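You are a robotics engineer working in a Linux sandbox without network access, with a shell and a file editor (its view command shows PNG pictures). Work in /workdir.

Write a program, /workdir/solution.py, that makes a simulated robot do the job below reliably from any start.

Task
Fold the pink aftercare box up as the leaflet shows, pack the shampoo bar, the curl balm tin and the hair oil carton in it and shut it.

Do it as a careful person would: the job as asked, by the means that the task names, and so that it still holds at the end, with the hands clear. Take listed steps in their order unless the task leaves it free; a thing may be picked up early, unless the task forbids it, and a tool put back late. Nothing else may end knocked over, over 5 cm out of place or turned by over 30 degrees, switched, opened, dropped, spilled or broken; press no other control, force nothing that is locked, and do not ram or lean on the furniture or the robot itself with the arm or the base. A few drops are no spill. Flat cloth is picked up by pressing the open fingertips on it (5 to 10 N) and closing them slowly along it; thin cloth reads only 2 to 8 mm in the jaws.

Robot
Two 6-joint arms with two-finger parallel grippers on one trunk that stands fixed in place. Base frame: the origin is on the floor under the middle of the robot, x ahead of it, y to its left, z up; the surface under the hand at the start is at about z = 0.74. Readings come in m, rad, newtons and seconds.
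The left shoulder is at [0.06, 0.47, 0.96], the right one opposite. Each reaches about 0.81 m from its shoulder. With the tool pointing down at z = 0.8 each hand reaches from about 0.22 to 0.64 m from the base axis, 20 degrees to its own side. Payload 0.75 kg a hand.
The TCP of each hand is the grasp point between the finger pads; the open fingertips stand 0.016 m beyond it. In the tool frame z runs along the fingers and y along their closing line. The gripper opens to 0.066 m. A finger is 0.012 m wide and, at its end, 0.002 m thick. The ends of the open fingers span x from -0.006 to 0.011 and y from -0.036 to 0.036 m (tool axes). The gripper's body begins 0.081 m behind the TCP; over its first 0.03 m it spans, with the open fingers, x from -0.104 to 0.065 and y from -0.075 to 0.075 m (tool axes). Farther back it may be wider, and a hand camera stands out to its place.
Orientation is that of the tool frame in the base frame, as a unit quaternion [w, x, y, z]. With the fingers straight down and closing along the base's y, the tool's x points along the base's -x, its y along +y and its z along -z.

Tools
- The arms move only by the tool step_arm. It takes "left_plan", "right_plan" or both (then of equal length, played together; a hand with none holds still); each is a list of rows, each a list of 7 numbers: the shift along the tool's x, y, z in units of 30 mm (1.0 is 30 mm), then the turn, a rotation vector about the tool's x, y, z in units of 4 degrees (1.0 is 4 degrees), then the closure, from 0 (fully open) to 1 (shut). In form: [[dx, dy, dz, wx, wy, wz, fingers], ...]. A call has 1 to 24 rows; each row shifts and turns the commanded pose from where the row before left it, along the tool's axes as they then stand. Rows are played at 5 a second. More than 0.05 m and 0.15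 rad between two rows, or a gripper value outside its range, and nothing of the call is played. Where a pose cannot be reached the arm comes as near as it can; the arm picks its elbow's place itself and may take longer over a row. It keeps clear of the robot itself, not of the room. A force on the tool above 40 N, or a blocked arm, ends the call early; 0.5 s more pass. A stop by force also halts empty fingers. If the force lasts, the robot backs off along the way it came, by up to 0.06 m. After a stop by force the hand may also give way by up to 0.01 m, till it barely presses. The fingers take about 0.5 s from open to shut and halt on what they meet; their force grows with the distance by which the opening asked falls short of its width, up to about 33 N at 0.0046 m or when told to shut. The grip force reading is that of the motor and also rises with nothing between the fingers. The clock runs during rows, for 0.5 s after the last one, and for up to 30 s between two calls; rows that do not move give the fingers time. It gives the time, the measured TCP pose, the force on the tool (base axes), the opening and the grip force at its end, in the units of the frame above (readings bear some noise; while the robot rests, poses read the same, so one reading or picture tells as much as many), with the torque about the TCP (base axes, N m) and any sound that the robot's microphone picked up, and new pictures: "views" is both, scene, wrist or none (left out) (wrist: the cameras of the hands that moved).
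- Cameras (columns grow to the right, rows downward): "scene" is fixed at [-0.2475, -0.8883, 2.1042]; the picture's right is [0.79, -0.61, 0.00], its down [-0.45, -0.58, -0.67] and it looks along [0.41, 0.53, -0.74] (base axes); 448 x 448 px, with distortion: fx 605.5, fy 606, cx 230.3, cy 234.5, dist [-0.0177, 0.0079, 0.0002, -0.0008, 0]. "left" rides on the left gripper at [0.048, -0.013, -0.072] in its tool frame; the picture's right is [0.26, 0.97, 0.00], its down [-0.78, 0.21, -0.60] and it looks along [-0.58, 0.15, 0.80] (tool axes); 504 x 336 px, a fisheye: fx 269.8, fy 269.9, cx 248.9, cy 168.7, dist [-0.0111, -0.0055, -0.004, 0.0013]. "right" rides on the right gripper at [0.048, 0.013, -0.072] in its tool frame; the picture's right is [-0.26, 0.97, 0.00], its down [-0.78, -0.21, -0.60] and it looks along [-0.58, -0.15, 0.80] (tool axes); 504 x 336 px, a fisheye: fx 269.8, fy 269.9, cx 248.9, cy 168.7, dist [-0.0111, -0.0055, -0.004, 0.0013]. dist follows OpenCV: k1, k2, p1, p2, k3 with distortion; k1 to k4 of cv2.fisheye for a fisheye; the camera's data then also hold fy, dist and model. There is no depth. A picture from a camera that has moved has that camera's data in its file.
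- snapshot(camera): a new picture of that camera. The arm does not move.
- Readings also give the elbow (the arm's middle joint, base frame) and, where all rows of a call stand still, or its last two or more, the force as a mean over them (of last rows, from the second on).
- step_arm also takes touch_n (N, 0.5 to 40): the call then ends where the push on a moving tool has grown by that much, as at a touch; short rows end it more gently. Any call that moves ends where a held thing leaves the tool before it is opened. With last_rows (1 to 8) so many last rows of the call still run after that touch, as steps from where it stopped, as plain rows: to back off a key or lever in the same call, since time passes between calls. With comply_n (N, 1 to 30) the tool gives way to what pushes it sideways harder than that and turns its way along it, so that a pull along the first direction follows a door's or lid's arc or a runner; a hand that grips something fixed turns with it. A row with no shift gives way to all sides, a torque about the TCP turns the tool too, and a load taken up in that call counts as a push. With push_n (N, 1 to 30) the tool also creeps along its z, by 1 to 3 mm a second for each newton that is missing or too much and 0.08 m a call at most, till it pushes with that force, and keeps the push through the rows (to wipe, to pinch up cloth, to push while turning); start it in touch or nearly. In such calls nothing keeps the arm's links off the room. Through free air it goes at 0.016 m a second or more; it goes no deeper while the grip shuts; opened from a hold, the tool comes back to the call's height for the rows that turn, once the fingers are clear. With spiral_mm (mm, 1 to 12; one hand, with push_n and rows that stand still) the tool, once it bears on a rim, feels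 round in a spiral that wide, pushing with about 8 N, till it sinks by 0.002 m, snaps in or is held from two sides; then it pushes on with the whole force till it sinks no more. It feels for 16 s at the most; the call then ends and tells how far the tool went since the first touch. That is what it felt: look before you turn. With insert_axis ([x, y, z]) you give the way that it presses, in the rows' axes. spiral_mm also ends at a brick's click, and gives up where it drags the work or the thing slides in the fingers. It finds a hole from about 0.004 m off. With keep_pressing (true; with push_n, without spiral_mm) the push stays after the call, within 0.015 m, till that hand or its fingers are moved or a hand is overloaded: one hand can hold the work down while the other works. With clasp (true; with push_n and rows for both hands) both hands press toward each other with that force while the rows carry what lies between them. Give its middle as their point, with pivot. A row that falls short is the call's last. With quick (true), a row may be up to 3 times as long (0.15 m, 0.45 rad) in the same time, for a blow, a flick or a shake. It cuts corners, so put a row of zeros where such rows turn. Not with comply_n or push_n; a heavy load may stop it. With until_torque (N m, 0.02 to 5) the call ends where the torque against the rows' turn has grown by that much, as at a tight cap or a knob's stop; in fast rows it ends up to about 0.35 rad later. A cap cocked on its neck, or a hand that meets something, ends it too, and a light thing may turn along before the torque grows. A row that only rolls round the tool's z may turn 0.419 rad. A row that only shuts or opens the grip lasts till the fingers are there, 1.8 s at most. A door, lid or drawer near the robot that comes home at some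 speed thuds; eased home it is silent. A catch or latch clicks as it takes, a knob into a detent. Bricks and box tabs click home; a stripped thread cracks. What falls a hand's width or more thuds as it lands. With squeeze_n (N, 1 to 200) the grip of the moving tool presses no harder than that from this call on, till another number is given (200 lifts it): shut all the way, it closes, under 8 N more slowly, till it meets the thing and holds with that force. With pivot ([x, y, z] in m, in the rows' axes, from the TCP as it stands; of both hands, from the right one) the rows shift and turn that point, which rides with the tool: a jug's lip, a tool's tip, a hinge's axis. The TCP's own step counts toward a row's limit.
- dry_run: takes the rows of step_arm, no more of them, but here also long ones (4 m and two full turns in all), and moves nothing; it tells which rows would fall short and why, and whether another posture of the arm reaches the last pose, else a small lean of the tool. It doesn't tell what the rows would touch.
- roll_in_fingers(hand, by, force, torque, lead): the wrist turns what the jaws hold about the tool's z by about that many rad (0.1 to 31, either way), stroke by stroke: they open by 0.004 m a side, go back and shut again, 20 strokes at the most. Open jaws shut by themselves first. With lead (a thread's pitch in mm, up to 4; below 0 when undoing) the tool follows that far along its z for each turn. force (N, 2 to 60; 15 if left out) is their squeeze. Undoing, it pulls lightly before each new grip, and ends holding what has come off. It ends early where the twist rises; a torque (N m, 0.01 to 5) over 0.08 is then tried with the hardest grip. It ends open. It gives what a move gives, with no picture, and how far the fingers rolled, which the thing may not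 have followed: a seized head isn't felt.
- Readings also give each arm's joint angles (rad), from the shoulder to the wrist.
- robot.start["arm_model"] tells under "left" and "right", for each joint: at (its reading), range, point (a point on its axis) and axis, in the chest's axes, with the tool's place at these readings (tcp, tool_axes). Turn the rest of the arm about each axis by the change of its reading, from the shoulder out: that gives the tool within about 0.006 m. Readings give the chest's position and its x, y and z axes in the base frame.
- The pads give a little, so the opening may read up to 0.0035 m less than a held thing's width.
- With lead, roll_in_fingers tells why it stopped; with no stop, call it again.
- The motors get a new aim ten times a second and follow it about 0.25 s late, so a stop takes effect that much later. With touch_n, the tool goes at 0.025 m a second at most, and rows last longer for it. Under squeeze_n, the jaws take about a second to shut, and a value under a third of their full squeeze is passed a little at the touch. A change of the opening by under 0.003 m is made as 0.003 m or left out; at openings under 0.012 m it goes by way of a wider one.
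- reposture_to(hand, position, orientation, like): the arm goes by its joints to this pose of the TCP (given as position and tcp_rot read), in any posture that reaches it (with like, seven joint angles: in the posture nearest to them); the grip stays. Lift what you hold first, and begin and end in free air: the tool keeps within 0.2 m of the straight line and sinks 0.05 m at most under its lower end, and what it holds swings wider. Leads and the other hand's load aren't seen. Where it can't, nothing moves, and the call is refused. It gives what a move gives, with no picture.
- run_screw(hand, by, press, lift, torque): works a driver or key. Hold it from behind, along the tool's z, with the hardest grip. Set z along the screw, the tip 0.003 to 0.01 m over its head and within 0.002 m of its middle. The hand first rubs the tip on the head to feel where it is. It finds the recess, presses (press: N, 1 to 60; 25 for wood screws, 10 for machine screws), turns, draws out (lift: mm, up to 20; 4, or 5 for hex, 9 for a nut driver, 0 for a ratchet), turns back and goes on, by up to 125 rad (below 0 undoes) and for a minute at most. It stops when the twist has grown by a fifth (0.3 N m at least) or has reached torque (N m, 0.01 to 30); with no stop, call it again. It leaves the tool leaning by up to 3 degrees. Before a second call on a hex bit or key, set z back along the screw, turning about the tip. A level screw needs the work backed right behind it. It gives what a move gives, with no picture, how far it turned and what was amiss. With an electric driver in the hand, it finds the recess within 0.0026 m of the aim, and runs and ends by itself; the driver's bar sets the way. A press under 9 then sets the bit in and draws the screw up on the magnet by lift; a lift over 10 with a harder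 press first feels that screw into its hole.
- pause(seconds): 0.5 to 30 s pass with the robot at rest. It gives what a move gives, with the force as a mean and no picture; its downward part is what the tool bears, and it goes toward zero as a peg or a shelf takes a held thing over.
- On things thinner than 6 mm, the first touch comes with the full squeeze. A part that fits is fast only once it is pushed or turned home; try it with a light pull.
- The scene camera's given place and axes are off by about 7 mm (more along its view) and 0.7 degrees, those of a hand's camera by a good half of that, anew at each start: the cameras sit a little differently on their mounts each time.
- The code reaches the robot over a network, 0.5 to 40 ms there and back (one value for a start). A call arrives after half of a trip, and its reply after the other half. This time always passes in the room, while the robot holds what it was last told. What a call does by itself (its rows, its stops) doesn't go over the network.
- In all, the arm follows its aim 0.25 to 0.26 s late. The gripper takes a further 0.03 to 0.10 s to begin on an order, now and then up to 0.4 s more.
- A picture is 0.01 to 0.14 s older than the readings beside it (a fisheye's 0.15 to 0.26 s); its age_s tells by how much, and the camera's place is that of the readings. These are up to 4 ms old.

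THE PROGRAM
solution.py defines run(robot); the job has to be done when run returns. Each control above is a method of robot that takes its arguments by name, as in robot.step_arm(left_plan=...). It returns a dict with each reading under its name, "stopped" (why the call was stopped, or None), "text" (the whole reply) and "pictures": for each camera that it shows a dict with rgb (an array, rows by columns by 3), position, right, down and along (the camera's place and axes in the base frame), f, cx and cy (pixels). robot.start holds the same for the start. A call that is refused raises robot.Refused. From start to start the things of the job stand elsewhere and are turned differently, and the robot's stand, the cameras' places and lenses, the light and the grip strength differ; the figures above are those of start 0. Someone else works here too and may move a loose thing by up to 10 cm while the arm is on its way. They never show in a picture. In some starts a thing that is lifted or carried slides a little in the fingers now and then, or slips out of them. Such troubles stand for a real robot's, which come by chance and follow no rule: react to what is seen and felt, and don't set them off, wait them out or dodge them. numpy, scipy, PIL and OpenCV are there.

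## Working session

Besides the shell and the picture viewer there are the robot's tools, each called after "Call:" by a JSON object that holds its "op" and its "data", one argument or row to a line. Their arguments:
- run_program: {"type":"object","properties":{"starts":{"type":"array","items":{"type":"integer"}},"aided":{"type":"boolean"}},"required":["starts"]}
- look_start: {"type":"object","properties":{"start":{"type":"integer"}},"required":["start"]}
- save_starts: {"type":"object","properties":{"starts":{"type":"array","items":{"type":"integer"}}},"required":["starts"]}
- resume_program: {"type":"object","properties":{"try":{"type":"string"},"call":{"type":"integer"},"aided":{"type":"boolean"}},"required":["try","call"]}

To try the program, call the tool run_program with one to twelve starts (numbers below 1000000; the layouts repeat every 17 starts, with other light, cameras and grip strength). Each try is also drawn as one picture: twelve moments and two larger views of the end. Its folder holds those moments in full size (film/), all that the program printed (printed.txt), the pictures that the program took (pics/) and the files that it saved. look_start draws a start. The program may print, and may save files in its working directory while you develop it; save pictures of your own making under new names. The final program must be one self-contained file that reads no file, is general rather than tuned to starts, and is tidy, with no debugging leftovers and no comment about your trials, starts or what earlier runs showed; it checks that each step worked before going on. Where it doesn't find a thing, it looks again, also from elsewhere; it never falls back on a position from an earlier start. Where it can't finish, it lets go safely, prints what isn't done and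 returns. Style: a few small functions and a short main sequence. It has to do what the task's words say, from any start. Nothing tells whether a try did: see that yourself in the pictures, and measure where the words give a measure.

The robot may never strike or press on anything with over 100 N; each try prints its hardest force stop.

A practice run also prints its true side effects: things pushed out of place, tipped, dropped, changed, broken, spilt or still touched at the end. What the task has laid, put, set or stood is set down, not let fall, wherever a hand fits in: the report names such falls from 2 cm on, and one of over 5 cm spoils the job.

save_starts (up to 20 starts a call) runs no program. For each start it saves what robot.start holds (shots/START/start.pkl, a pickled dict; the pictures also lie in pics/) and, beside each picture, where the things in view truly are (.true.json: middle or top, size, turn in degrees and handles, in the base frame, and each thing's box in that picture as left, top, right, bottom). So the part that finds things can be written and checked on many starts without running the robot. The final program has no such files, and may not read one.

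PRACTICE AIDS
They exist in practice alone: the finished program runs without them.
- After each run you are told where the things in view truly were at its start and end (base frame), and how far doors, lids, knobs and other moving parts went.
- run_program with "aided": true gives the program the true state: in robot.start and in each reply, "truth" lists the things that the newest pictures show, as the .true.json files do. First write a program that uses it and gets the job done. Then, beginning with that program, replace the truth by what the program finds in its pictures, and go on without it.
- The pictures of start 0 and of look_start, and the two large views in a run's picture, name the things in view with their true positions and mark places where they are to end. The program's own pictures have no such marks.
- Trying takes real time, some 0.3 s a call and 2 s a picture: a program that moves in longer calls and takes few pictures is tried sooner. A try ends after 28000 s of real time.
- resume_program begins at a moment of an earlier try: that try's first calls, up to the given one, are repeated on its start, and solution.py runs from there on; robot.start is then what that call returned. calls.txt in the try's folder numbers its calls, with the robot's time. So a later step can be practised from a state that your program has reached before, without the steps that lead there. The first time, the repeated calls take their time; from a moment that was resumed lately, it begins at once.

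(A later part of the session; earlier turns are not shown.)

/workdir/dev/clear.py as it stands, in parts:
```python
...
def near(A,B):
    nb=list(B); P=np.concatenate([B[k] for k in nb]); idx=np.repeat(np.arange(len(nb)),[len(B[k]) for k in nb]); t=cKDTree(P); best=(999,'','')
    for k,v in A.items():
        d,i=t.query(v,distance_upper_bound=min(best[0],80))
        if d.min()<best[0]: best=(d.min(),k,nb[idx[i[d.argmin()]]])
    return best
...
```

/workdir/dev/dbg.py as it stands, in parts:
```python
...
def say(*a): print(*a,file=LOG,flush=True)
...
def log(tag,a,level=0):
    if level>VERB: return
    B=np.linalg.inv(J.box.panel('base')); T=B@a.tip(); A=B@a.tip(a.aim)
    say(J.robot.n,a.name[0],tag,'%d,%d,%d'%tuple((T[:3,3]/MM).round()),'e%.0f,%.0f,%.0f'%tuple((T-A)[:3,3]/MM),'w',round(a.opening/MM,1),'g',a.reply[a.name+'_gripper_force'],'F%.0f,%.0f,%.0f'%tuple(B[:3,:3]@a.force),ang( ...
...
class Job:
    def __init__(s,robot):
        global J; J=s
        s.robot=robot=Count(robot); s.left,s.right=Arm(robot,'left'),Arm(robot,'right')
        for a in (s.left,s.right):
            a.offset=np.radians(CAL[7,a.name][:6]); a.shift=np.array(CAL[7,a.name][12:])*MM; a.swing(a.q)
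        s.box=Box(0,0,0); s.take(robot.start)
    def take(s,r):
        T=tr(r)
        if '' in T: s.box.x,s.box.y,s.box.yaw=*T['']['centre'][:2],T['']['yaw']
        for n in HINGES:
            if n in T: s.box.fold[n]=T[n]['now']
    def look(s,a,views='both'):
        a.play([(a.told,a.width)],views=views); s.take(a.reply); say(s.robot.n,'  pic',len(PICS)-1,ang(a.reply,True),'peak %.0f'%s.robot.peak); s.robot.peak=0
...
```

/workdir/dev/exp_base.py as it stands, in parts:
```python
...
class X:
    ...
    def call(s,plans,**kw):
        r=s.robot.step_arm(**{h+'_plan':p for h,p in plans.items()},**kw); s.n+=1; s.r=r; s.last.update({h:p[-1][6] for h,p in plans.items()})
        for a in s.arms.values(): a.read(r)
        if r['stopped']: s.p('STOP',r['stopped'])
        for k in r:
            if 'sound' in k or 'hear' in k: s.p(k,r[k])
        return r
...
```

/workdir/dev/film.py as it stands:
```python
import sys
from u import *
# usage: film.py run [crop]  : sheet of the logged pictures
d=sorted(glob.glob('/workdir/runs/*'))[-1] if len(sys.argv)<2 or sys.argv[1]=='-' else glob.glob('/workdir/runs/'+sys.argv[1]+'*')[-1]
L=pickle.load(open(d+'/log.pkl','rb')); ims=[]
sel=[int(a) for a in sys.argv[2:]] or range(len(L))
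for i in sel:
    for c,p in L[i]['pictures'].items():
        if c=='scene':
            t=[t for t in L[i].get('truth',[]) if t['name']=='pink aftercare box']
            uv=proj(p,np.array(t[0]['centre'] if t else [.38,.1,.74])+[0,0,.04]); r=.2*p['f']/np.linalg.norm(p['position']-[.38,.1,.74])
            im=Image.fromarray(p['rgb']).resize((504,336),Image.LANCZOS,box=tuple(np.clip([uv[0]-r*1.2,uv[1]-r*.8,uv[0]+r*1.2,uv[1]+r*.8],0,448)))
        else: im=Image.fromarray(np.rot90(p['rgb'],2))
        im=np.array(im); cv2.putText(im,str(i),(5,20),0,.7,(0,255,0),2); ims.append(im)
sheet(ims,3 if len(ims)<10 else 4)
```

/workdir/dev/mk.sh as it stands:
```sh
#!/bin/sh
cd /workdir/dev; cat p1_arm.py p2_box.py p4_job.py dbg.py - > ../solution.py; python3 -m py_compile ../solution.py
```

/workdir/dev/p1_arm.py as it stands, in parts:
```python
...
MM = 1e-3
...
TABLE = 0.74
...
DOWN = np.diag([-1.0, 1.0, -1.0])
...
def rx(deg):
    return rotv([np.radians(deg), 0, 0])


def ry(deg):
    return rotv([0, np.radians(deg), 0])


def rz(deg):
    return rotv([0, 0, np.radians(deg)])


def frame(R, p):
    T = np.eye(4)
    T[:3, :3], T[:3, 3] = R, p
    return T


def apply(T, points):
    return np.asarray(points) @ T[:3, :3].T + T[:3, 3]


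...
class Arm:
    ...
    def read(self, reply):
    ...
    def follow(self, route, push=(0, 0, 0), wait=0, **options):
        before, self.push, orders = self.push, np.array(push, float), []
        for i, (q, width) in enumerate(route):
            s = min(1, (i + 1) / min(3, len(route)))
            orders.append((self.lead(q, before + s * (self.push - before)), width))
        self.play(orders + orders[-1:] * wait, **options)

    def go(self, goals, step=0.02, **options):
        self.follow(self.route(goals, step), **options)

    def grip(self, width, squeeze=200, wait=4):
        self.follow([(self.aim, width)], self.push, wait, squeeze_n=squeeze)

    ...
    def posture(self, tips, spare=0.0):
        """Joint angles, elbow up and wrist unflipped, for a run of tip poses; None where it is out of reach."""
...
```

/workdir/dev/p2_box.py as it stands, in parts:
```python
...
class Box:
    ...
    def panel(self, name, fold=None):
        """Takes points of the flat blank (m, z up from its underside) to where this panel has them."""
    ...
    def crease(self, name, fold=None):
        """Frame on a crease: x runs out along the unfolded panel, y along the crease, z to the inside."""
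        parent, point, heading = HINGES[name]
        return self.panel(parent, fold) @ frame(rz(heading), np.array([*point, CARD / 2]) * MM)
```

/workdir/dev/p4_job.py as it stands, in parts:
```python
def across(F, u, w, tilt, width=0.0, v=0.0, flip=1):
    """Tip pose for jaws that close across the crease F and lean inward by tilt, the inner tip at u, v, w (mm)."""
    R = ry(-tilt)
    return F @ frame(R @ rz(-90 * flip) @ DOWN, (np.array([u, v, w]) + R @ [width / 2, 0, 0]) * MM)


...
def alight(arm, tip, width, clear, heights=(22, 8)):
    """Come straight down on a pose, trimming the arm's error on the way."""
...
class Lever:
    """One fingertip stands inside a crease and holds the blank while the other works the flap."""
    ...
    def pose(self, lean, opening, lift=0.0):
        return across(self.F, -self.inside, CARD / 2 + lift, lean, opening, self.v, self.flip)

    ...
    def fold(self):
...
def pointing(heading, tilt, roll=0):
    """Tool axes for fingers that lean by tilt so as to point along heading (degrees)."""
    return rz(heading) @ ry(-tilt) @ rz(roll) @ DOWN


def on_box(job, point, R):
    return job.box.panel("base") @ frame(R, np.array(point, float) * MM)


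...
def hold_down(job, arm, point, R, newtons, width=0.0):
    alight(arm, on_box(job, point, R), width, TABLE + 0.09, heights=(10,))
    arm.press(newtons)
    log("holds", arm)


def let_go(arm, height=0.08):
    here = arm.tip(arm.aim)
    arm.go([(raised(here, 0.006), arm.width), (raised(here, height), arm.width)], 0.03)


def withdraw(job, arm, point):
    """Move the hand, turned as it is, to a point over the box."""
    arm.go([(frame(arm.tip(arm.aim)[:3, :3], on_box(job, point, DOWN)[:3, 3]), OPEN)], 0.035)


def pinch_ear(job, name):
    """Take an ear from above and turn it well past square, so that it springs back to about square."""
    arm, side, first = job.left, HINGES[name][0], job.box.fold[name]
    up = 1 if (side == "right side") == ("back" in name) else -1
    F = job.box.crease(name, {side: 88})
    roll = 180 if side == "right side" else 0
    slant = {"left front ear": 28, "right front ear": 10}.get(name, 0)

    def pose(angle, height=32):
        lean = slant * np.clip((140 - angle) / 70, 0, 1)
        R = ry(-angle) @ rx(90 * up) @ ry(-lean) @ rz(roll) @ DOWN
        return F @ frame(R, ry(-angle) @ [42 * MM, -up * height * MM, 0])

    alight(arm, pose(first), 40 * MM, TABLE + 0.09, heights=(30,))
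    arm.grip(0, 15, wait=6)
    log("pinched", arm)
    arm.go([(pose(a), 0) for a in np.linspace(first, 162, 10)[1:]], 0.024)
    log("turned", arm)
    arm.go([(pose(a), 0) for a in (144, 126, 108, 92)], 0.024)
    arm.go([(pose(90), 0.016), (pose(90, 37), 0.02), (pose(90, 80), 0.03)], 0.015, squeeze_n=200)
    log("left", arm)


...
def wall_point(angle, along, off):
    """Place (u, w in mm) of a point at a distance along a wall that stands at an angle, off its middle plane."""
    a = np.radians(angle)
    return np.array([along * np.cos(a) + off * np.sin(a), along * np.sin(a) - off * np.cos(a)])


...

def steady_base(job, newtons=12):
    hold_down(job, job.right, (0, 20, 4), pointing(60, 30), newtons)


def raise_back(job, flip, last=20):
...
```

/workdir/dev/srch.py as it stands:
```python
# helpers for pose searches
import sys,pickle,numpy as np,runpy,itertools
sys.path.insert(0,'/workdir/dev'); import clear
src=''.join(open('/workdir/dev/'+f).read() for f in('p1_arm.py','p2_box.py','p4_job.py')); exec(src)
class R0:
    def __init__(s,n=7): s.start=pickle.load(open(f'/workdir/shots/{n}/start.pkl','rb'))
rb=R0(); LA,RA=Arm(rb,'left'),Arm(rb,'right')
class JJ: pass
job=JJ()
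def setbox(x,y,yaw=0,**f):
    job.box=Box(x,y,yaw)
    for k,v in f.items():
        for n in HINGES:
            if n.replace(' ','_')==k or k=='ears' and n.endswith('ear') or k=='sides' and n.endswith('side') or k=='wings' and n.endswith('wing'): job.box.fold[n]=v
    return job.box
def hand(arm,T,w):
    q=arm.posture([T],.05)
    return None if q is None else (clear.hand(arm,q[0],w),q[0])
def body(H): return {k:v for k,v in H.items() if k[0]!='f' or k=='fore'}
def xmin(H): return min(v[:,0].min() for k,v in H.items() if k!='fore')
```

```bash
cd /workdir/dev; python3 - <<'E'
s=open('p4_job.py').read()
s=s.replace('''def steady_base(job, newtons=12):
    hold_down(job, job.right, (0, 20, 4), pointing(60, 30), newtons)
''','''def hold_front(job):
    arm, tip = job.right, across(job.box.crease("front wall"), -3.4, 22, 0, 0, -30, 1)
    alight(arm, tip, 36 * MM, TABLE + 0.1, heights=(40,))
    arm.grip(0, 18, wait=5)
    arm.follow([(arm.aim, 0)], (0, 0, -6), wait=2)
    log("holds", arm)
''')
open('p4_job.py','w').write(s)
E
(cat <<'E'
N0=357
def run(robot):
    job=Job(robot)
    job.box.fold.update({"right side":89,"left side":89,"front wall":90,"wall top":80,"inner wall":99,"right back ear":82,"left back ear":82,"right front ear":90,"left front ear":90})
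    hold_front(job)
    Lever(job.left,job.box.crease("lid flap"),41,0,0,1).run(False)
    job.look(job.left)
    say("TUCK LIFTED",job.robot.n)
    raise_back(job,1)
    job.look(job.left)
E
) | ./mk.sh; python3 fake.py 7 '((.372,.08,0),{})' | tail -20
```

```text
call 360 {'hands': (0, 'f-', 'wrist')}
call 361 {'hands': (0, 'f-', 'wrist')}
call 362 {'hands': (0, 'f-', 'wrist')}
call 363 {'hands': (0, 'f-', 'wrist')}
call 364 {'hands': (1, 'f-', 'wrist')}
call 365 {'hands': (1, 'f-', 'wrist')}
call 366 {'hands': (0, 'f-', 'wrist')}
call 400 {'hands': (20, 'f-', 'wrist')}
call 401 {'hands': (20, 'f-', 'wrist')}
ok 404 calls 70 s
```

```bash
cd /workdir/dev; (cat <<'E'
N0=357
def run(robot):
    job=Job(robot)
    job.box.fold.update({"right side":89,"left side":89,"front wall":90,"wall top":80,"inner wall":99,"right back ear":82,"left back ear":82,"right front ear":90,"left front ear":90})
    Lever(job.left,job.box.crease("lid flap"),41,0,0,1).run(False)
    job.look(job.left)
    say("TUCK LIFTED",job.robot.n)
    hold_front(job)
    say("HELD",job.robot.n)
    raise_back(job,1)
    job.look(job.left)
E
) | ./mk.sh; python3 fake.py 7 '((.372,.08,0),{})' | tail -20
```

```text
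call 400 {'hands': (20, 'f-', 'wrist')}
call 401 {'hands': (20, 'f-', 'wrist')}
ok 404 calls 70 s
```

Call:
{"op": "resume_program", "data": {
  "try": "042_start7",
  "call": 357,
  "aided": true
}}

```text
start 7: the program ran to its end; ended at 635 s after 49 calls; force stops 0; side effects: care front is still touched; care inner is still touched; picture: runs/043_start7/film.png
truly, at the start (base frame, m): pink aftercare box middle [0.379, 0.065, 0.741], turned 5.0 degrees; shampoo bar middle [0.49, -0.268, 0.754], turned 107.0 degrees; pink aftercare box inside top [0.379, 0.067, 0.743], turned 5.0 degrees; curl balm tin middle [0.414, -0.286, 0.754], turned 95.0 degrees; hair oil carton middle [0.343, -0.302, 0.754], turned 100.0 degrees; pink aftercare box left side middle [0.273, 0.056, 0.741], turned to -0.0 degrees (shut 90.0, open 0.0); pink aftercare box back wall middle [0.37, 0.166, 0.741], turned to -0.0 degrees (shut 90.0, open 0.0); pink aftercare box left back ear middle [0.265, 0.156, 0.741], turned to 0.0 degrees (shut 90.0, open 0.0); pink aftercare box front wall middle [0.388, -0.036, 0.741], turned to -0.0 degrees (shut 90.0, open 0.0); pink aftercare box right side middle [0.485, 0.075, 0.741], turned to -0.0 degrees (shut 90.0, open 0.0); pink aftercare box left front ear middle [0.283, -0.046, 0.741], turned to -0.0 degrees (shut 90.0, open 0.0); pink aftercare box wall top middle [0.391, -0.064, 0.741], turned to -0.0 degrees (shut 90.0, open 0.0); pink aftercare box right back ear middle [0.476, 0.175, 0.741], turned to 0.0 degrees (shut 90.0, open 0.0); goods tray middle [0.417, -0.285, 0.745], turned 103.0 degrees; pink aftercare box inner wall middle [0.393, -0.091, 0.741], turned to 0.0 degrees (shut 90.0, open 0.0);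 pink aftercare box right front ear middle [0.494, -0.028, 0.741], turned to -0.0 degrees (shut 90.0, open 0.0)
truly, at the end (base frame, m): pink aftercare box middle [0.372, 0.079, 0.741], turned -1.0 degrees; shampoo bar middle [0.49, -0.268, 0.754], turned 107.0 degrees; pink aftercare box inside top [0.372, 0.081, 0.743], turned -1.0 degrees; curl balm tin middle [0.414, -0.286, 0.754], turned 95.0 degrees; hair oil carton middle [0.343, -0.302, 0.754], turned 100.0 degrees; pink aftercare box left front ear middle [0.318, 0.007, 0.767], turned to 89.6 degrees (shut 90.0, open 0.0); pink aftercare box wall top middle [0.371, 0.006, 0.791], turned to 80.0 degrees (shut 90.0, open 0.0); pink aftercare box inner wall middle [0.371, 0.009, 0.767], turned to 100.4 degrees (shut 90.0, open 0.0); pink aftercare box front wall middle [0.371, 0.002, 0.766], turned to 89.7 degrees (shut 90.0, open 0.0); pink aftercare box left side middle [0.29, 0.08, 0.766], turned to 88.8 degrees (shut 90.0, open 0.0); pink aftercare box lid flap middle [0.378, 0.354, 0.804], turned to 29.4 degrees (shut 90.0, open 0.0); pink aftercare box right side middle [0.454, 0.077, 0.766], turned to 88.9 degrees (shut 90.0, open 0.0); pink aftercare box left back ear middle [0.319, 0.157, 0.767], turned to 82.3 degrees (shut 90.0, open 0.0); pink aftercare box right back ear middle [0.428, 0.155, 0.766], turned to 82.6 degrees (shut 90.0, open 0.0); pink aftercare box lid middle [0.376, 0.273, 0.767], turned to 12.4 degrees (shut 90.0, open 0.0); pink aftercare box back wall middle [0.374, 0.18, 0.744], turned to 5.1 degrees (shut 90.0, open 0.0)
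truly, parts that move: pink aftercare box left side turns from 90 (shut) to 0 (open) degrees: -0 at the start, -0 to 88.9 on the way, 88.8 at the end; pink aftercare box back wall turns from 90 (shut) to 0 (open) degrees: -0 at the start, -0 to 5.1 on the way, 5.1 at the end; pink aftercare box left back ear turns from 90 (shut) to 0 (open) degrees: 0 at the start, 0 to 82.3 on the way, 82.3 at the end; pink aftercare box front wall turns from 90 (shut) to 0 (open) degrees: -0 at the start, -0 to 91.6 on the way, 89.7 at the end; pink aftercare box right side turns from 90 (shut) to 0 (open) degrees: -0 at the start, -0 to 88.9 on the way, 88.9 at the end; pink aftercare box left front ear turns from 90 (shut) to 0 (open) degrees: -0 at the start, -0 to 98.7 on the way, 89.6 at the end; pink aftercare box wall top turns from 90 (shut) to 0 (open) degrees: -0 at the start, -0 to 81.9 on the way, 80 at the end; pink aftercare box right back ear turns from 90 (shut) to 0 (open) degrees: 0 at the start, 0 to 82.6 on the way, 82.6 at the end
```

```bash
cd /workdir/dev; ./lg; python3 film.py
```

```text
380 l off 1,283,62 e1,-1,-2 w 65.8 g 0.1 F-1,0,-4 (372 79 1 y-1 t0) lsi:89 rfe:90 lfe:90 lbe:82 fw:90 wt:80 iw:99 lf:30
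381   pic 0 (372 79 1 y-1 t0) rsi:89 lsi:89 rbe:82 lbe:82 fw:90 wt:80 iw:99 lf:30 peak 27
TUCK LIFTED 381
388 r holds -29,-73,24 e1,1,1 w 8.5 g 21.8 F1,2,14 (372 79 1 y-1 t0) iw:100
HELD 388
395 l under 0,269,18 e-0,-3,-1 w 49.8 g 0.0 F4,2,-3 (372 79 1 y-1 t0)
396 l raise 10 0 1,267,53 e1,0,-2 w 49.8 g 0.1 F4,1,-5 (372 79 1 y-1 t0) li:4
397 l raise 25 0 0,252,106 e0,2,-1 w 49.8 g 0.4 F1,1,-4 (372 79 1 y-1 t1) fw:90 li:10
398 l raise 45 0 1,209,168 e1,2,0 w 49.8 g 0.6 F-0,0,-5 (372 79 2 y-1 t1) li:16 lf:36
399 l raise 65 0 1,149,210 e1,2,-0 w 49.8 g 0.1 F1,0,-3 (372 79 2 y-1 t1) li:39
400 l raise 80 0 0,97,228 e-0,2,1 w 49.8 g 0.0 F-4,2,-1 (372 79 0 y-1 t0) fw:90 bw:5 li:12 lf:29
401 l raise 90 0 -3,59,232 e-3,1,2 w 49.8 g 0.1 F-4,2,-0 (372 79 0 y-1 t0)
402 l raise 90 20 0,2,220 e-0,0,-0 w 49.8 g 0.0 F-3,2,-1 (372 79 0 y-1 t0)
403   pic 1 (372 79 0 y-1 t0) rsi:89 lsi:89 rbe:83 lfe:90 lbe:82 fw:90 wt:80 iw:100 bw:5 li:12 peak 14
404 l back 0,231,142 e-0,-0,2 w 49.8 g 0.1 F1,0,2 (372 79 0 y-1 t0)
405 l off 0,275,168 e0,1,-1 w 49.8 g 0.1 F1,-0,-3 (372 79 0 y-1 t0)
406   pic 2 (372 79 0 y-1 t0) rsi:89 lsi:89 rbe:83 lfe:90 lbe:82 fw:90 wt:80 iw:100 bw:5 li:12 lf:29 peak 11
```

View /tmp/a.png

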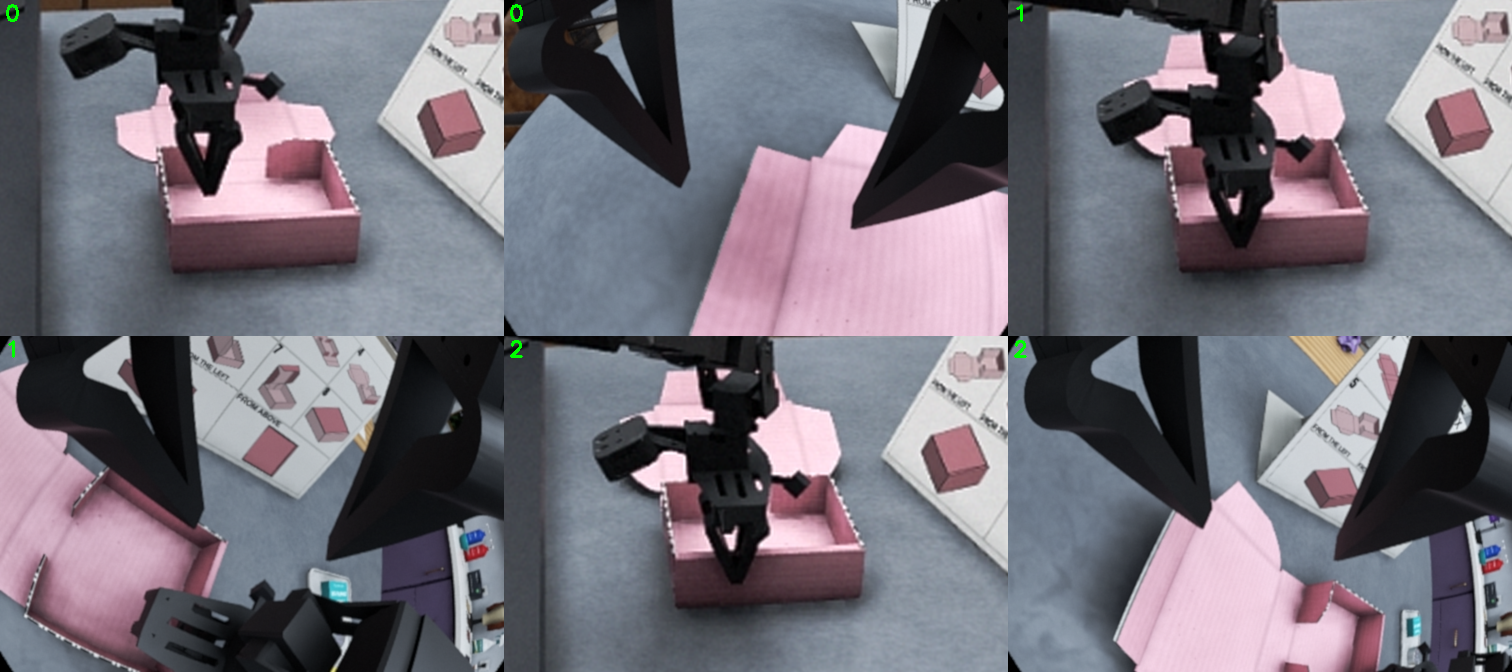

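```bash
cd /workdir/dev
cat >> p4_job.py <<'E'


def sweep_ear(job, name, peak):
    """Push a back ear nearly flat against its side, which leaves it standing square."""
    arm, F = job.left, job.box.crease(name)
    up = 1 if "right" in name else -1
    R = job.box.panel("base")[:3, :3] @ pointing(-90, 0)

    def goal(angle, height=32, off=9):
        x, z = wall_point(angle, 42, off)
        return frame(R, apply(F, np.array([x, -up * height, z]) * MM)), 0

    first = job.box.fold[name]
    alight(arm, goal(first, off=18)[0], 0, TABLE + 0.09, heights=(30,))
    arm.go([goal(a) for a in np.linspace(first, peak, 6)], 0.012, push=5 * F[:3, 2] * -1, wait=2)
    log("swept", arm)
    arm.go([goal(a) for a in (150, 125, 100, 80)] + [goal(80, 80)], 0.02)
    log("left", arm)
E
(cat <<'E'
N0=388
def run(robot):
    job=Job(robot)
    job.box.fold.update({"right side":89,"left side":89,"front wall":90,"wall top":80,"inner wall":99,"right back ear":82,"left back ear":82,"right front ear":90,"left front ear":90})
    sweep_ear(job,"right back ear",168)
    sweep_ear(job,"left back ear",177)
    job.look(job.left)
    say("SWEPT",job.robot.n)
    raise_back(job,1)
    job.look(job.left)
E
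) | ./mk.sh; sed -i 's/; a.swing(a.q)$/; N0 and a.opening<.02 and a.force[2]>6 or a.swing(a.q)/' dbg.py; grep -n "swing" dbg.py
```

```text
40:            a.offset=np.radians(CAL[7,a.name][:6]); a.shift=np.array(CAL[7,a.name][12:])*MM; N0 and a.opening<.02 and a.force[2]>6 or a.swing(a.q)
```

```bash
cd /workdir/dev; cat > mk.sh <<'E'
#!/bin/sh
# usage: mk.sh < run part     or   mk.sh -   (keep the last run part)
cd /workdir/dev; [ "$1" = - ] || cat > run.txt
cat p1_arm.py p2_box.py p4_job.py dbg.py run.txt > ../solution.py; python3 -m py_compile ../solution.py
E
cat >> dbg.py <<'E'
ROLLED={"right side":89,"left side":89,"front wall":90,"wall top":80,"inner wall":99,"right back ear":82,"left back ear":82,"right front ear":90,"left front ear":90}
def resume(robot,**fold):
    job=Job(robot); job.box.fold.update({**ROLLED,**{k.replace('_',' '):v for k,v in fold.items()}}); job.take(robot.start); return job
E
./mk.sh <<'E'
N0=388
def run(robot):
    job=resume(robot,lid_flap=30)
    sweep_ear(job,"right back ear",168)
    sweep_ear(job,"left back ear",177)
    job.look(job.left)
    say("SWEPT",job.robot.n)
    raise_back(job,1)
    job.look(job.left)
E
cat > /tmp/s.py <<'E'
exec(open('/workdir/dev/srch.py').read())
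b=setbox(.372,.08,0,sides=89,ears=82,front_wall=90,wall_top=80,inner_wall=99)
r=hand(RA,across(b.crease("front wall"), -3.4, 22, 0, 0, -30, 1),.01)
for name in("right back ear","left back ear"):
  F=b.crease(name); up=1 if "right" in name else -1
  for R in(pointing(-90,0),pointing(-90,0,180),pointing(-90,15),pointing(-90,0,90)):
    o=[]
    for a in(82,130,177):
        x,z=wall_point(a,42,9); T=frame(R,apply(F,np.array([x,-up*32,z])*MM)); h=hand(LA,T,0)
        o.append(None if h is None else (T[:3,3].round(3),round(clear.near(h[0],r[0])[0])))
    print(name,o)
E
python3 /tmp/s.py
```

```text
right back ear [(array([0.414, 0.168, 0.774]), 23), (array([0.416, 0.133, 0.774]), 8), (array([0.443, 0.112, 0.774]), 2)]
right back ear [(array([0.414, 0.168, 0.774]), 29), (array([0.416, 0.133, 0.774]), 19), (array([0.443, 0.112, 0.774]), 2)]
right back ear [(array([0.414, 0.168, 0.774]), 41), (array([0.416, 0.133, 0.774]), 27), (array([0.443, 0.112, 0.774]), 21)]
right back ear [(array([0.414, 0.168, 0.774]), 18), (array([0.416, 0.133, 0.774]), 17), (array([0.443, 0.112, 0.774]), 11)]
left back ear [(array([0.33 , 0.168, 0.774]), 10), (array([0.328, 0.133, 0.774]), 1), (array([0.301, 0.112, 0.774]), 0)]
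left back ear [(array([0.33 , 0.168, 0.774]), 24), (array([0.328, 0.133, 0.774]), 1), (array([0.301, 0.112, 0.774]), 1)]
left back ear [(array([0.33 , 0.168, 0.774]), 36), (array([0.328, 0.133, 0.774]), 13), (array([0.301, 0.112, 0.774]), 1)]
left back ear [(array([0.33 , 0.168, 0.774]), 11), (array([0.328, 0.133, 0.774]), 1), (array([0.301, 0.112, 0.774]), 0)]
```

```bash
cd /workdir/dev; cat > /tmp/s.py <<'E'
exec(open('/workdir/dev/srch.py').read())
b=setbox(.372,.08,0,sides=89,ears=82,front_wall=90,wall_top=80,inner_wall=99)
rs=[hand(RA,across(b.crease("front wall"), -3.4, 22, 0, 0, v, 1),.01) for v in(-55,-30,50)]+[hand(RA,on_box(job,(0,-73,53),pointing(90,30,r)),.05) for r in(0,180)]
print([r is not None for r in rs])
for name in("right back ear","left back ear"):
  F=b.crease(name); up=1 if "right" in name else -1
  for roll in(0,180):
    o=[]
    for a in(82,130,170):
        T=F@frame(ry(-a)@rx(90*up)@rz(roll)@DOWN,ry(-a)@[.046,-up*.035,0]); h=hand(LA,T,.01)
        o.append(None if h is None else [round(clear.near(h[0],r[0])[0]) for r in rs])
    print(name,roll,o)
E
python3 /tmp/s.py
```

```text
[True, True, False, True, True]Traceback (most recent call last):
  File "/tmp/s.py", line 11, in <module>
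    o.append(None if h is None else [round(clear.near(h[0],r[0])[0]) for r in rs])
                                                           ~^^^
TypeError: 'NoneType' object is not subscriptable
```

```bash
cd /workdir/dev; sed -i 's/for r in rs\])$/for r in rs if r])/' /tmp/s.py; python3 /tmp/s.py
```

```text
[True, True, True, True]
right back ear 0 [[21, 8, 68, 67], [1, 1, 9, 18], [23, 4, 8, 8]]
right back ear 180 [[27, 8, 68, 67], [23, 4, 46, 46], [26, 10, 46, 36]]
left back ear 0 [[1, 1, 68, 67], [1, 0, 9, 18], [0, 0, 8, 8]]
left back ear 180 [[1, 1, 68, 67], [1, 0, 46, 46], [0, 1, 46, 36]]
```

```bash
cd /workdir/dev; python3 - <<'E'
s=open('p4_job.py').read()
s=s[:s.index('\n\ndef sweep_ear')]
s=s.replace('def pinch_ear(job, name):','def pinch_ear(job, name, out=42, high=32, peak=162, roll=None):')
s=s.replace('''    roll = 180 if side == "right side" else 0
''','''    roll = (180 if side == "right side" else 0) if roll is None else roll
''')
s=s.replace('def pose(angle, height=32):','def pose(angle, height=high):').replace('[42 * MM, -up','[out * MM, -up')
s=s.replace('np.linspace(first, 162, 10)[1:]], 0.024)','np.linspace(first, peak, 10)[1:]], 0.024, wait=8)').replace('pose(90, 37)','pose(90, high + 5)')
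open('p4_job.py','w').write(s)
E
./mk.sh <<'E'
N0=381
def run(robot):
    job=resume(robot,lid_flap=30)
    hold_down(job,job.right,(0,-73,53),pointing(90,30),14,.05)
    pinch_ear(job,"right back ear",46,35,174,180)
    job.look(job.left)
    pinch_ear(job,"left back ear",42,37,174,180)
    job.look(job.left)
    withdraw(job,job.left,(0,220,130))
    let_go(job.right)
    hold_front(job)
    say("HELD",job.robot.n)
    raise_back(job,1)
    job.look(job.left)
E
python3 fake.py 7 '((.372,.08,0),{})' | tail -20
```

```text
call 384 {'hands': (0, 'f-', 'd405')}
call 385 {'hands': (0, 'f-', 'd405')}
call 386 {'hands': (0, 'f-', 'd405')}
call 387 {'hands': (1, 'f-', 'd405')}
call 388 {'hands': (1, 'f-', 'd405')}
call 389 {'hands': (4, 'f-', 'd405')}
call 399 {'hands': (24, 'd405', 'd405')}Traceback (most recent call last):
  File "/workdir/dev/fake.py", line 69, in <module>
    G['run'](r); print('ok',r.n,'calls',round(r.t),'s')
    ~~~~~~~~^^^
  File "/workdir/solution.py", line 660, in run
    pinch_ear(job,"left back ear",42,37,174,180)
    ~~~~~~~~~^^^^^^^^^^^^^^^^^^^^^^^^^^^^^^^^^^^
  File "/workdir/solution.py", line 467, in pinch_ear
    arm.go([(pose(a), 0) for a in np.linspace(first, peak, 10)[1:]], 0.024, wait=8)
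    ~~~~~~^^^^^^^^^^^^^^^^^^^^^^^^^^^^^^^^^^^^^^^^^^^^^^^^^^^^^^^^^^^^^^^^^^^^^^^^^
  File "/workdir/solution.py", line 190, in go
    self.follow(self.route(goals, step), **options)
                ~~~~~~~~~~^^^^^^^^^^^^^
  File "/workdir/solution.py", line 178, in route
    raise Mishap("the %s hand does not reach" % self.name)
<run_path>.Mishap: the left hand does not reach
```

Call:
{"op": "resume_program", "data": {
  "try": "043_start7",
  "call": 381,
  "aided": true
}}

```text
start 7: the program crashed; ended at 644 s after 24 calls; force stops 0; side effects: care roll is still touched; care left back ear is still touched; picture: runs/044_start7/film.png
truly, at the start (base frame, m): pink aftercare box middle [0.379, 0.065, 0.741], turned 5.0 degrees; shampoo bar middle [0.49, -0.268, 0.754], turned 107.0 degrees; pink aftercare box inside top [0.379, 0.067, 0.743], turned 5.0 degrees; curl balm tin middle [0.414, -0.286, 0.754], turned 95.0 degrees; hair oil carton middle [0.343, -0.302, 0.754], turned 100.0 degrees; pink aftercare box left side middle [0.273, 0.056, 0.741], turned to -0.0 degrees (shut 90.0, open 0.0); pink aftercare box back wall middle [0.37, 0.166, 0.741], turned to -0.0 degrees (shut 90.0, open 0.0); pink aftercare box left back ear middle [0.265, 0.156, 0.741], turned to 0.0 degrees (shut 90.0, open 0.0); pink aftercare box front wall middle [0.388, -0.036, 0.741], turned to -0.0 degrees (shut 90.0, open 0.0); pink aftercare box right side middle [0.485, 0.075, 0.741], turned to -0.0 degrees (shut 90.0, open 0.0); pink aftercare box left front ear middle [0.283, -0.046, 0.741], turned to -0.0 degrees (shut 90.0, open 0.0); pink aftercare box wall top middle [0.391, -0.064, 0.741], turned to -0.0 degrees (shut 90.0, open 0.0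); pink aftercare box right back ear middle [0.476, 0.175, 0.741], turned to 0.0 degrees (shut 90.0, open 0.0); goods tray middle [0.417, -0.285, 0.745], turned 103.0 degrees; pink aftercare box inner wall middle [0.393, -0.091, 0.741], turned to 0.0 degrees (shut 90.0, open 0.0); pink aftercare box right front ear middle [0.494, -0.028, 0.741], turned to -0.0 degrees (shut 90.0, open 0.0)
truly, at the end (base frame, m): pink aftercare box middle [0.375, 0.079, 0.742], turned -1.0 degrees; shampoo bar middle [0.49, -0.268, 0.754], turned 107.0 degrees; pink aftercare box inside top [0.375, 0.081, 0.743], turned -1.0 degrees; curl balm tin middle [0.414, -0.286, 0.754], turned 95.0 degrees; hair oil carton middle [0.343, -0.302, 0.754], turned 100.0 degrees; pink aftercare box wall top middle [0.374, 0.006, 0.791], turned to 80.2 degrees (shut 90.0, open 0.0); pink aftercare box left back ear middle [0.321, 0.158, 0.767], turned to 79.9 degrees (shut 90.0, open 0.0); pink aftercare box front wall middle [0.374, 0.003, 0.766], turned to 89.5 degrees (shut 90.0, open 0.0); pink aftercare box inner wall middle [0.374, 0.01, 0.767], turned to 98.8 degrees (shut 90.0, open 0.0); pink aftercare box right front ear middle [0.427, 0.005, 0.767], turned to 89.7 degrees (shut 90.0, open 0.0); pink aftercare box back wall middle [0.376, 0.181, 0.742], turned to -0.1 degrees (shut 90.0, open 0.0); pink aftercare box left side middle [0.293, 0.081, 0.766], turned to 88.9 degrees (shut 90.0, open 0.0); pink aftercare box right back ear middle [0.43, 0.151, 0.767], turned to 91.9 degrees (shut 90.0, open 0.0); pink aftercare box right side middle [0.457, 0.078, 0.766], turned to 88.7 degrees (shut 90.0, open 0.0); pink aftercare box lid middle [0.377, 0.277, 0.742], turned to 0.0 degrees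 (shut 90.0, open 0.0); pink aftercare box left lid wing middle [0.282, 0.281, 0.742], turned to 0.1 degrees (shut 90.0, open 0.0)
truly, parts that move: pink aftercare box left side turns from 90 (shut) to 0 (open) degrees: -0 at the start, -0 to 88.9 on the way, 88.9 at the end; pink aftercare box back wall turns from 90 (shut) to 0 (open) degrees: -0 at the start, -0.1 to -0 on the way, -0.1 at the end; pink aftercare box left back ear turns from 90 (shut) to 0 (open) degrees: 0 at the start, 0 to 81.8 on the way, 79.9 at the end; pink aftercare box front wall turns from 90 (shut) to 0 (open) degrees: -0 at the start, -0 to 89.9 on the way, 89.5 at the end; pink aftercare box right side turns from 90 (shut) to 0 (open) degrees: -0 at the start, -0 to 88.9 on the way, 88.7 at the end; pink aftercare box left front ear turns from 90 (shut) to 0 (open) degrees: -0 at the start, -0 to -0 on the way, -0 at the end; pink aftercare box wall top turns from 90 (shut) to 0 (open) degrees: -0 at the start, -0 to 80.3 on the way, 80.2 at the end; pink aftercare box right back ear turns from 90 (shut) to 0 (open) degrees: 0 at the start, 0 to 162.9 on the way, 91.9 at the end
Traceback (most recent call last):
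  File "solution.py", line 660, in run
    pinch_ear(job,"left back ear",42,37,174,180)
    ~~~~~~~~~^^^^^^^^^^^^^^^^^^^^^^^^^^^^^^^^^^^
  File "solution.py", line 467, in pinch_ear
    arm.go([(pose(a), 0) for a in np.linspace(first, peak, 10)[1:]], 0.024, wait=8)
    ~~~~~~^^^^^^^^^^^^^^^^^^^^^^^^^^^^^^^^^^^^^^^^^^^^^^^^^^^^^^^^^^^^^^^^^^^^^^^^^
  File "solution.py", line 190, in go
    self.follow(self.route(goals, step), **options)
                ~~~~~~~~~~^^^^^^^^^^^^^
  File "solution.py", line 178, in route
    raise Mishap("the %s hand does not reach" % self.name)
<run_path>.Mishap: the left hand does not reach
```

```bash
cd /workdir/dev; ./lg
```

```text
389 r holds 0,-75,52 e-0,-2,-1 w 49.8 g 0.1 F-2,-2,13 (372 79 1 y-1 t0) rsi:89 lsi:89 rbe:82 lbe:82 fw:90 wt:80 iw:99 lf:30
395 l pinched 37,80,35 e-1,1,-3 w 2.1 g 17.3 F-2,2,1 (372 79 0 y-1 t0)
397 l turned 73,28,34 e-4,0,-2 w 3.6 g 17.1 F-8,7,2 (377 78 0 y-2 t0) rbe:163
399 l left 38,74,81 e0,1,-2 w 29.5 g 0.2 F-1,-0,-3 (375 79 1 y-1 t0) rbe:92
400   pic 0 (375 79 1 y-1 t0) rsi:89 lsi:89 rfe:90 rbe:92 lbe:82 fw:90 wt:80 iw:99 peak 18
405 l pinched -43,81,37 e-2,2,-3 w 2.4 g 13.3 F-2,0,1 (375 79 1 y-1 t0) lbe:80
```

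```bash
cd /workdir/dev; ./mk.sh <<'E'
N0=400
def run(robot):
    job=resume(robot,lid_flap=30,right_back_ear=92)
    withdraw(job,job.left,(0,160,130))
    let_go(job.right)
    hold_down(job,job.right,(45,-73,53),pointing(80,35),14,.05)
    pinch_ear(job,"left back ear",46,35,168,0)
    job.look(job.left)
    withdraw(job,job.left,(0,220,130))
    let_go(job.right)
    hold_front(job)
    say("HELD",job.robot.n)
    raise_back(job,1)
    job.look(job.left)
E
python3 fake.py 7 '((.372,.08,0),{})' | tail -20
```

```text
call 415 {'hands': (13, 'd405', 'rail')}
call 416 {'hands': (11, 'd405', 'rail')}
call 417 {'hands': (11, 'd405', 'rail')}
call 440 {'hands': (20, 'f-', 'wrist')}
call 441 {'hands': (20, 'f-', 'wrist')}
ok 444 calls 74 s
```

Call:
{"op": "resume_program", "data": {
  "try": "044_start7",
  "call": 400,
  "aided": true
}}

```text
start 7: the program ran to its end; ended at 699 s after 45 calls; force stops 0; side effects: care front is still touched; care inner is still touched; picture: runs/045_start7/film.png
truly, at the start (base frame, m): pink aftercare box middle [0.379, 0.065, 0.741], turned 5.0 degrees; shampoo bar middle [0.49, -0.268, 0.754], turned 107.0 degrees; pink aftercare box inside top [0.379, 0.067, 0.743], turned 5.0 degrees; curl balm tin middle [0.414, -0.286, 0.754], turned 95.0 degrees; hair oil carton middle [0.343, -0.302, 0.754], turned 100.0 degrees; pink aftercare box left side middle [0.273, 0.056, 0.741], turned to -0.0 degrees (shut 90.0, open 0.0); pink aftercare box back wall middle [0.37, 0.166, 0.741], turned to -0.0 degrees (shut 90.0, open 0.0); pink aftercare box left back ear middle [0.265, 0.156, 0.741], turned to 0.0 degrees (shut 90.0, open 0.0); pink aftercare box front wall middle [0.388, -0.036, 0.741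], turned to -0.0 degrees (shut 90.0, open 0.0); pink aftercare box right side middle [0.485, 0.075, 0.741], turned to -0.0 degrees (shut 90.0, open 0.0); pink aftercare box left front ear middle [0.283, -0.046, 0.741], turned to -0.0 degrees (shut 90.0, open 0.0); pink aftercare box wall top middle [0.391, -0.064, 0.741], turned to -0.0 degrees (shut 90.0, open 0.0); pink aftercare box right back ear middle [0.476, 0.175, 0.741], turned to 0.0 degrees (shut 90.0, open 0.0); goods tray middle [0.417, -0.285, 0.745], turned 103.0 degrees; pink aftercare box inner wall middle [0.393, -0.091, 0.741], turned to 0.0 degrees (shut 90.0, open 0.0); pink aftercare box right front ear middle [0.494, -0.028, 0.741], turned to -0.0 degrees (shut 90.0, open 0.0)
truly, at the end (base frame, m): pink aftercare box middle [0.373, 0.077, 0.741], turned -1.0 degrees; shampoo bar middle [0.49, -0.268, 0.754], turned 107.0 degrees; pink aftercare box inside top [0.373, 0.079, 0.743], turned -1.0 degrees; curl balm tin middle [0.414, -0.286, 0.754], turned 95.0 degrees; hair oil carton middle [0.343, -0.302, 0.754], turned 100.0 degrees; pink aftercare box left front ear middle [0.319, 0.005, 0.766], turned to 89.6 degrees (shut 90.0, open 0.0); pink aftercare box inner wall middle [0.372, 0.007, 0.767], turned to 100.3 degrees (shut 90.0, open 0.0); pink aftercare box front wall middle [0.372, 0.001, 0.766], turned to 90.0 degrees (shut 90.0, open 0.0); pink aftercare box wall top middle [0.372, 0.004, 0.791], turned to 80.1 degrees (shut 90.0, open 0.0); pink aftercare box lid flap middle [0.378, 0.314, 0.877], turned to 30.2 degrees (shut 90.0, open 0.0); pink aftercare box left side middle [0.291, 0.079, 0.766], turned to 89.3 degrees (shut 90.0, open 0.0); pink aftercare box right side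 middle [0.455, 0.076, 0.766], turned to 88.8 degrees (shut 90.0, open 0.0); pink aftercare box left back ear middle [0.32, 0.15, 0.766], turned to 92.9 degrees (shut 90.0, open 0.0); pink aftercare box lid middle [0.377, 0.25, 0.814], turned to 1.3 degrees (shut 90.0, open 0.0); pink aftercare box right back ear middle [0.429, 0.149, 0.767], turned to 91.9 degrees (shut 90.0, open 0.0); pink aftercare box back wall middle [0.375, 0.174, 0.756], turned to 36.4 degrees (shut 90.0, open 0.0)
truly, parts that move: pink aftercare box left side turns from 90 (shut) to 0 (open) degrees: -0 at the start, -0 to 90 on the way, 89.3 at the end; pink aftercare box back wall turns from 90 (shut) to 0 (open) degrees: -0 at the start, -0.1 to 90.6 on the way, 36.4 at the end; pink aftercare box left back ear turns from 90 (shut) to 0 (open) degrees: 0 at the start, 0 to 163.3 on the way, 92.9 at the end; pink aftercare box front wall turns from 90 (shut) to 0 (open) degrees: -0 at the start, -0 to 90.5 on the way, 90 at the end; pink aftercare box right side turns from 90 (shut) to 0 (open) degrees: -0 at the start, -0 to 88.9 on the way, 88.8 at the end; pink aftercare box left front ear turns from 90 (shut) to 0 (open) degrees: -0 at the start, -0 to 90 on the way, 89.6 at the end; pink aftercare box wall top turns from 90 (shut) to 0 (open) degrees: -0 at the start, -0 to 80.2 on the way, 80.1 at the end; pink aftercare box right back ear turns from 90 (shut) to 0 (open) degrees: 0 at the start, 0 to 162.9 on the way, 91.9 at the end
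```

```bash
cd /workdir/dev; ./lg; python3 film.py
```

```text
410 r holds 47,-73,55 e2,0,2 w 49.8 g 0.0 F2,0,14 (376 80 1 y-1 t0) rsi:89 lsi:89 rfe:91 rbe:92 lbe:82 fw:90 wt:80 iw:99
415 l pinched -38,79,36 e-1,-0,-2 w 2.1 g 16.7 F-1,2,6 (376 80 0 y-1 t0) lbe:84
417 l turned -68,31,36 e5,2,-1 w 2.5 g 17.4 F2,-3,-2 (376 80 1 y-1 t0) lsi:90 rfe:90 lbe:163 fw:90
419 l left -37,74,82 e1,1,-1 w 30.0 g 0.0 F0,-1,-5 (376 80 1 y-1 t0) lbe:93
420   pic 0 (376 80 1 y-1 t0) rsi:89 lsi:89 rbe:92 lfe:90 lbe:93 fw:90 wt:80 iw:99 peak 20
428 r holds -31,-75,21 e-1,-2,-3 w 8.5 g 21.4 F-5,-6,7 (373 77 0 y-1 t0) iw:100 lf:30
HELD 428
434 l under -2,269,18 e-2,-3,-2 w 49.8 g 0.0 F3,1,-2 (373 77 0 y-1 t0)
435 l raise 10 0 -2,268,51 e-2,1,-4 w 50.0 g 0.1 F4,1,-4 (373 77 1 y-1 t0) li:4
436 l raise 25 0 -2,251,103 e-2,1,-4 w 50.1 g 0.1 F-2,0,-4 (373 77 1 y-1 t0) fw:90 li:10 lf:32
437 l raise 45 0 0,211,165 e-0,3,-4 w 50.1 g 0.4 F0,0,-4 (373 77 1 y-1 t1) li:14 lf:35
438 l raise 65 0 -1,151,207 e-1,3,-4 w 50.0 g 0.3 F-0,1,-4 (373 77 1 y-1 t0) lf:37
439 l raise 80 0 0,97,224 e-0,2,-3 w 50.0 g 0.5 F-4,3,1 (373 77 1 y-1 t0) li:13 lf:36
440 l raise 90 0 1,60,229 e1,2,-2 w 50.0 g 0.1 F-4,3,-0 (373 77 1 y-1 t0) lf:35
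441 l raise 90 20 1,3,219 e1,1,-2 w 49.8 g 0.1 F-4,4,1 (373 77 0 y-1 t0) bw:91 li:15
442   pic 1 (373 77 0 y-1 t0) rsi:89 lsi:89 lbe:93 fw:90 wt:80 iw:100 bw:91 li:15 lf:36 peak 14
443 l back 2,235,138 e-1,1,-1 w 49.8 g 0.1 F-0,0,1 (373 77 0 y-1 t0) li:1 lf:30
444 l off 1,278,168 e-2,0,-2 w 49.8 g 0.0 F-0,-0,-3 (373 77 0 y-1 t0) bw:36
445   pic 2 (373 77 0 y-1 t0) rsi:89 lsi:89 rbe:92 lfe:90 lbe:93 fw:90 wt:80 iw:100 bw:36 li:1 lf:30 peak 11
```

View /tmp/a.png

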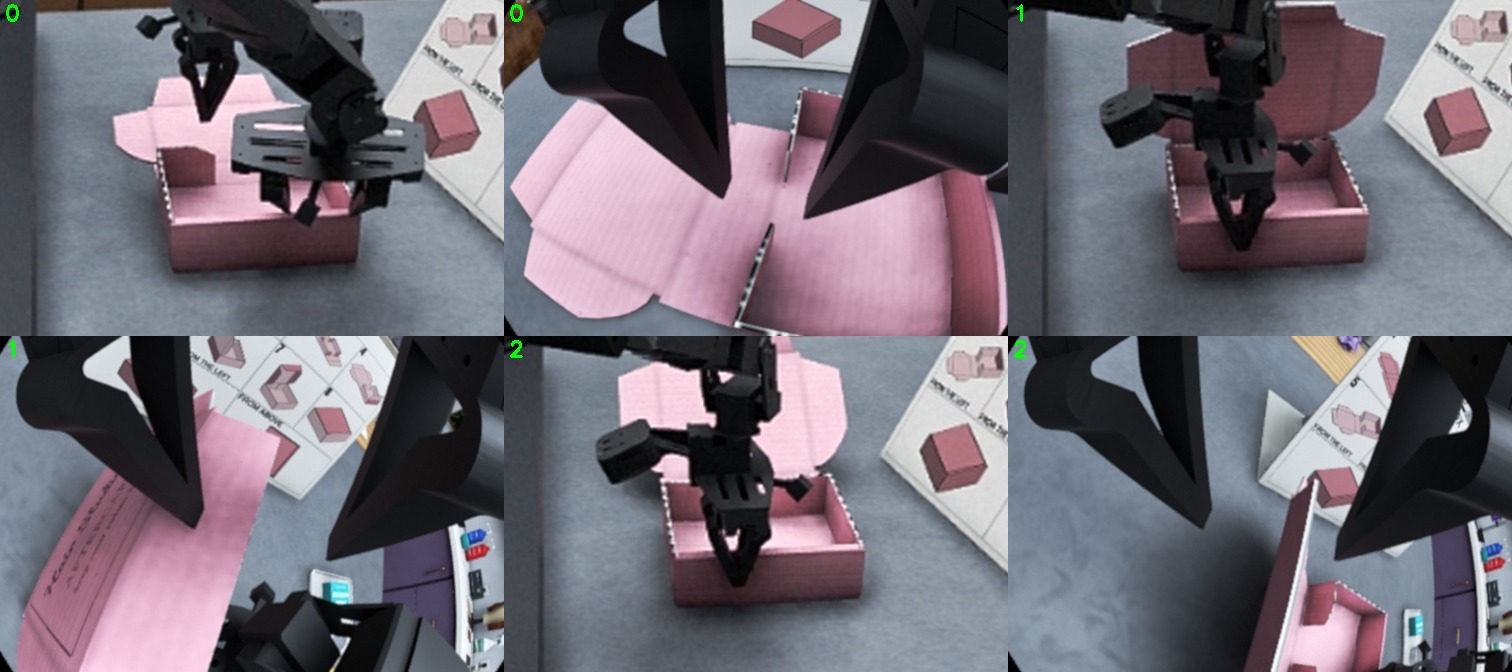

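```bash
cd /workdir/dev
cat > /tmp/s.py <<'E'
exec(open('/workdir/dev/srch.py').read())
def wingpose(b,name,a,slant,roll,out=33,y=238):
    up=-1 if 'right' in name else 1
    return b.crease(name)@frame(ry(-a)@rx(90*up)@ry(slant)@rz(roll)@DOWN,ry(-a)@np.array([out,-up*(y-197),0])*MM)
for bw,li in((36,1),(50,5),(65,10),(80,10)):
  b=setbox(.372,.08,0,sides=89,ears=90,front_wall=90,wall_top=80,inner_wall=99,back_wall=bw,lid=li,lid_flap=30)
  r=hand(RA,across(b.crease("front wall"), -3.4, 22, 0, 0, -30, 1),.01)
  for name in("right lid wing","left lid wing"):
   for slant in(25,):
    for roll in(0,180):
        Ts=[wingpose(b,name,a,slant,roll) for a in np.linspace(0,165,12)]
        q=LA.posture(Ts,.05)
        if q is None:
            n=max([k for k in range(1,12) if LA.posture(Ts[:k],.05) is not None],default=0); print(bw,name,slant,roll,None,n); continue
        H=[clear.hand(LA,x,.004) for x in q]
        print(bw,name,slant,roll,q.min(0).round(1),q.max(0).round(1),round(min(xmin(h) for h in H)),round(min(clear.near(h,r[0])[0] for h in H)),round(min(v[:,2].min() for h in H for v in body(h).values())-740))
E
python3 /tmp/s.py
```

```text
36 right lid wing 25 0 None 10
36 right lid wing 25 180 [ 0.1  0.2  1.3  0.6  0.5 -1. ] [0.3 0.8 2.4 1.8 1.6 2.7] 285 999 84
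36 left lid wing 25 0 None 3
36 left lid wing 25 180 [ 0.1 -0.2  2.1  0.7  0.4 -1.8] [0.5 0.4 2.9 2.3 1.3 2.3] 131 999 84
50 right lid wing 25 0 None 11
50 right lid wing 25 180 None 0
50 left lid wing 25 0 None 0
50 left lid wing 25 180 [ 0.4 -0.3  1.9 -0.2  0.1 -1. ] [0.9 0.3 2.8 1.9 1.3 2.8] 131 999 150
65 right lid wing 25 0 [ 0.4  0.2  0.7 -0.3  0.6 -1.9] [0.8 0.9 2.  0.4 1.9 0.3] 256 11 205
65 right lid wing 25 180 None 1
65 left lid wing 25 0 [ 0.6 -0.2  1.6 -0.5  0.5 -1.6] [1.1 0.4 2.4 0.3 1.5 0.2] 101 2 204
65 left lid wing 25 180 None 9
80 right lid wing 25 0 None 0
80 right lid wing 25 180 None 0
80 left lid wing 25 0 [ 0.8  0.   1.2 -0.5  0.9 -1.6] [1.3 0.6 2.1 0.2 1.8 0.5] 101 0 219
80 left lid wing 25 180 None 8
```

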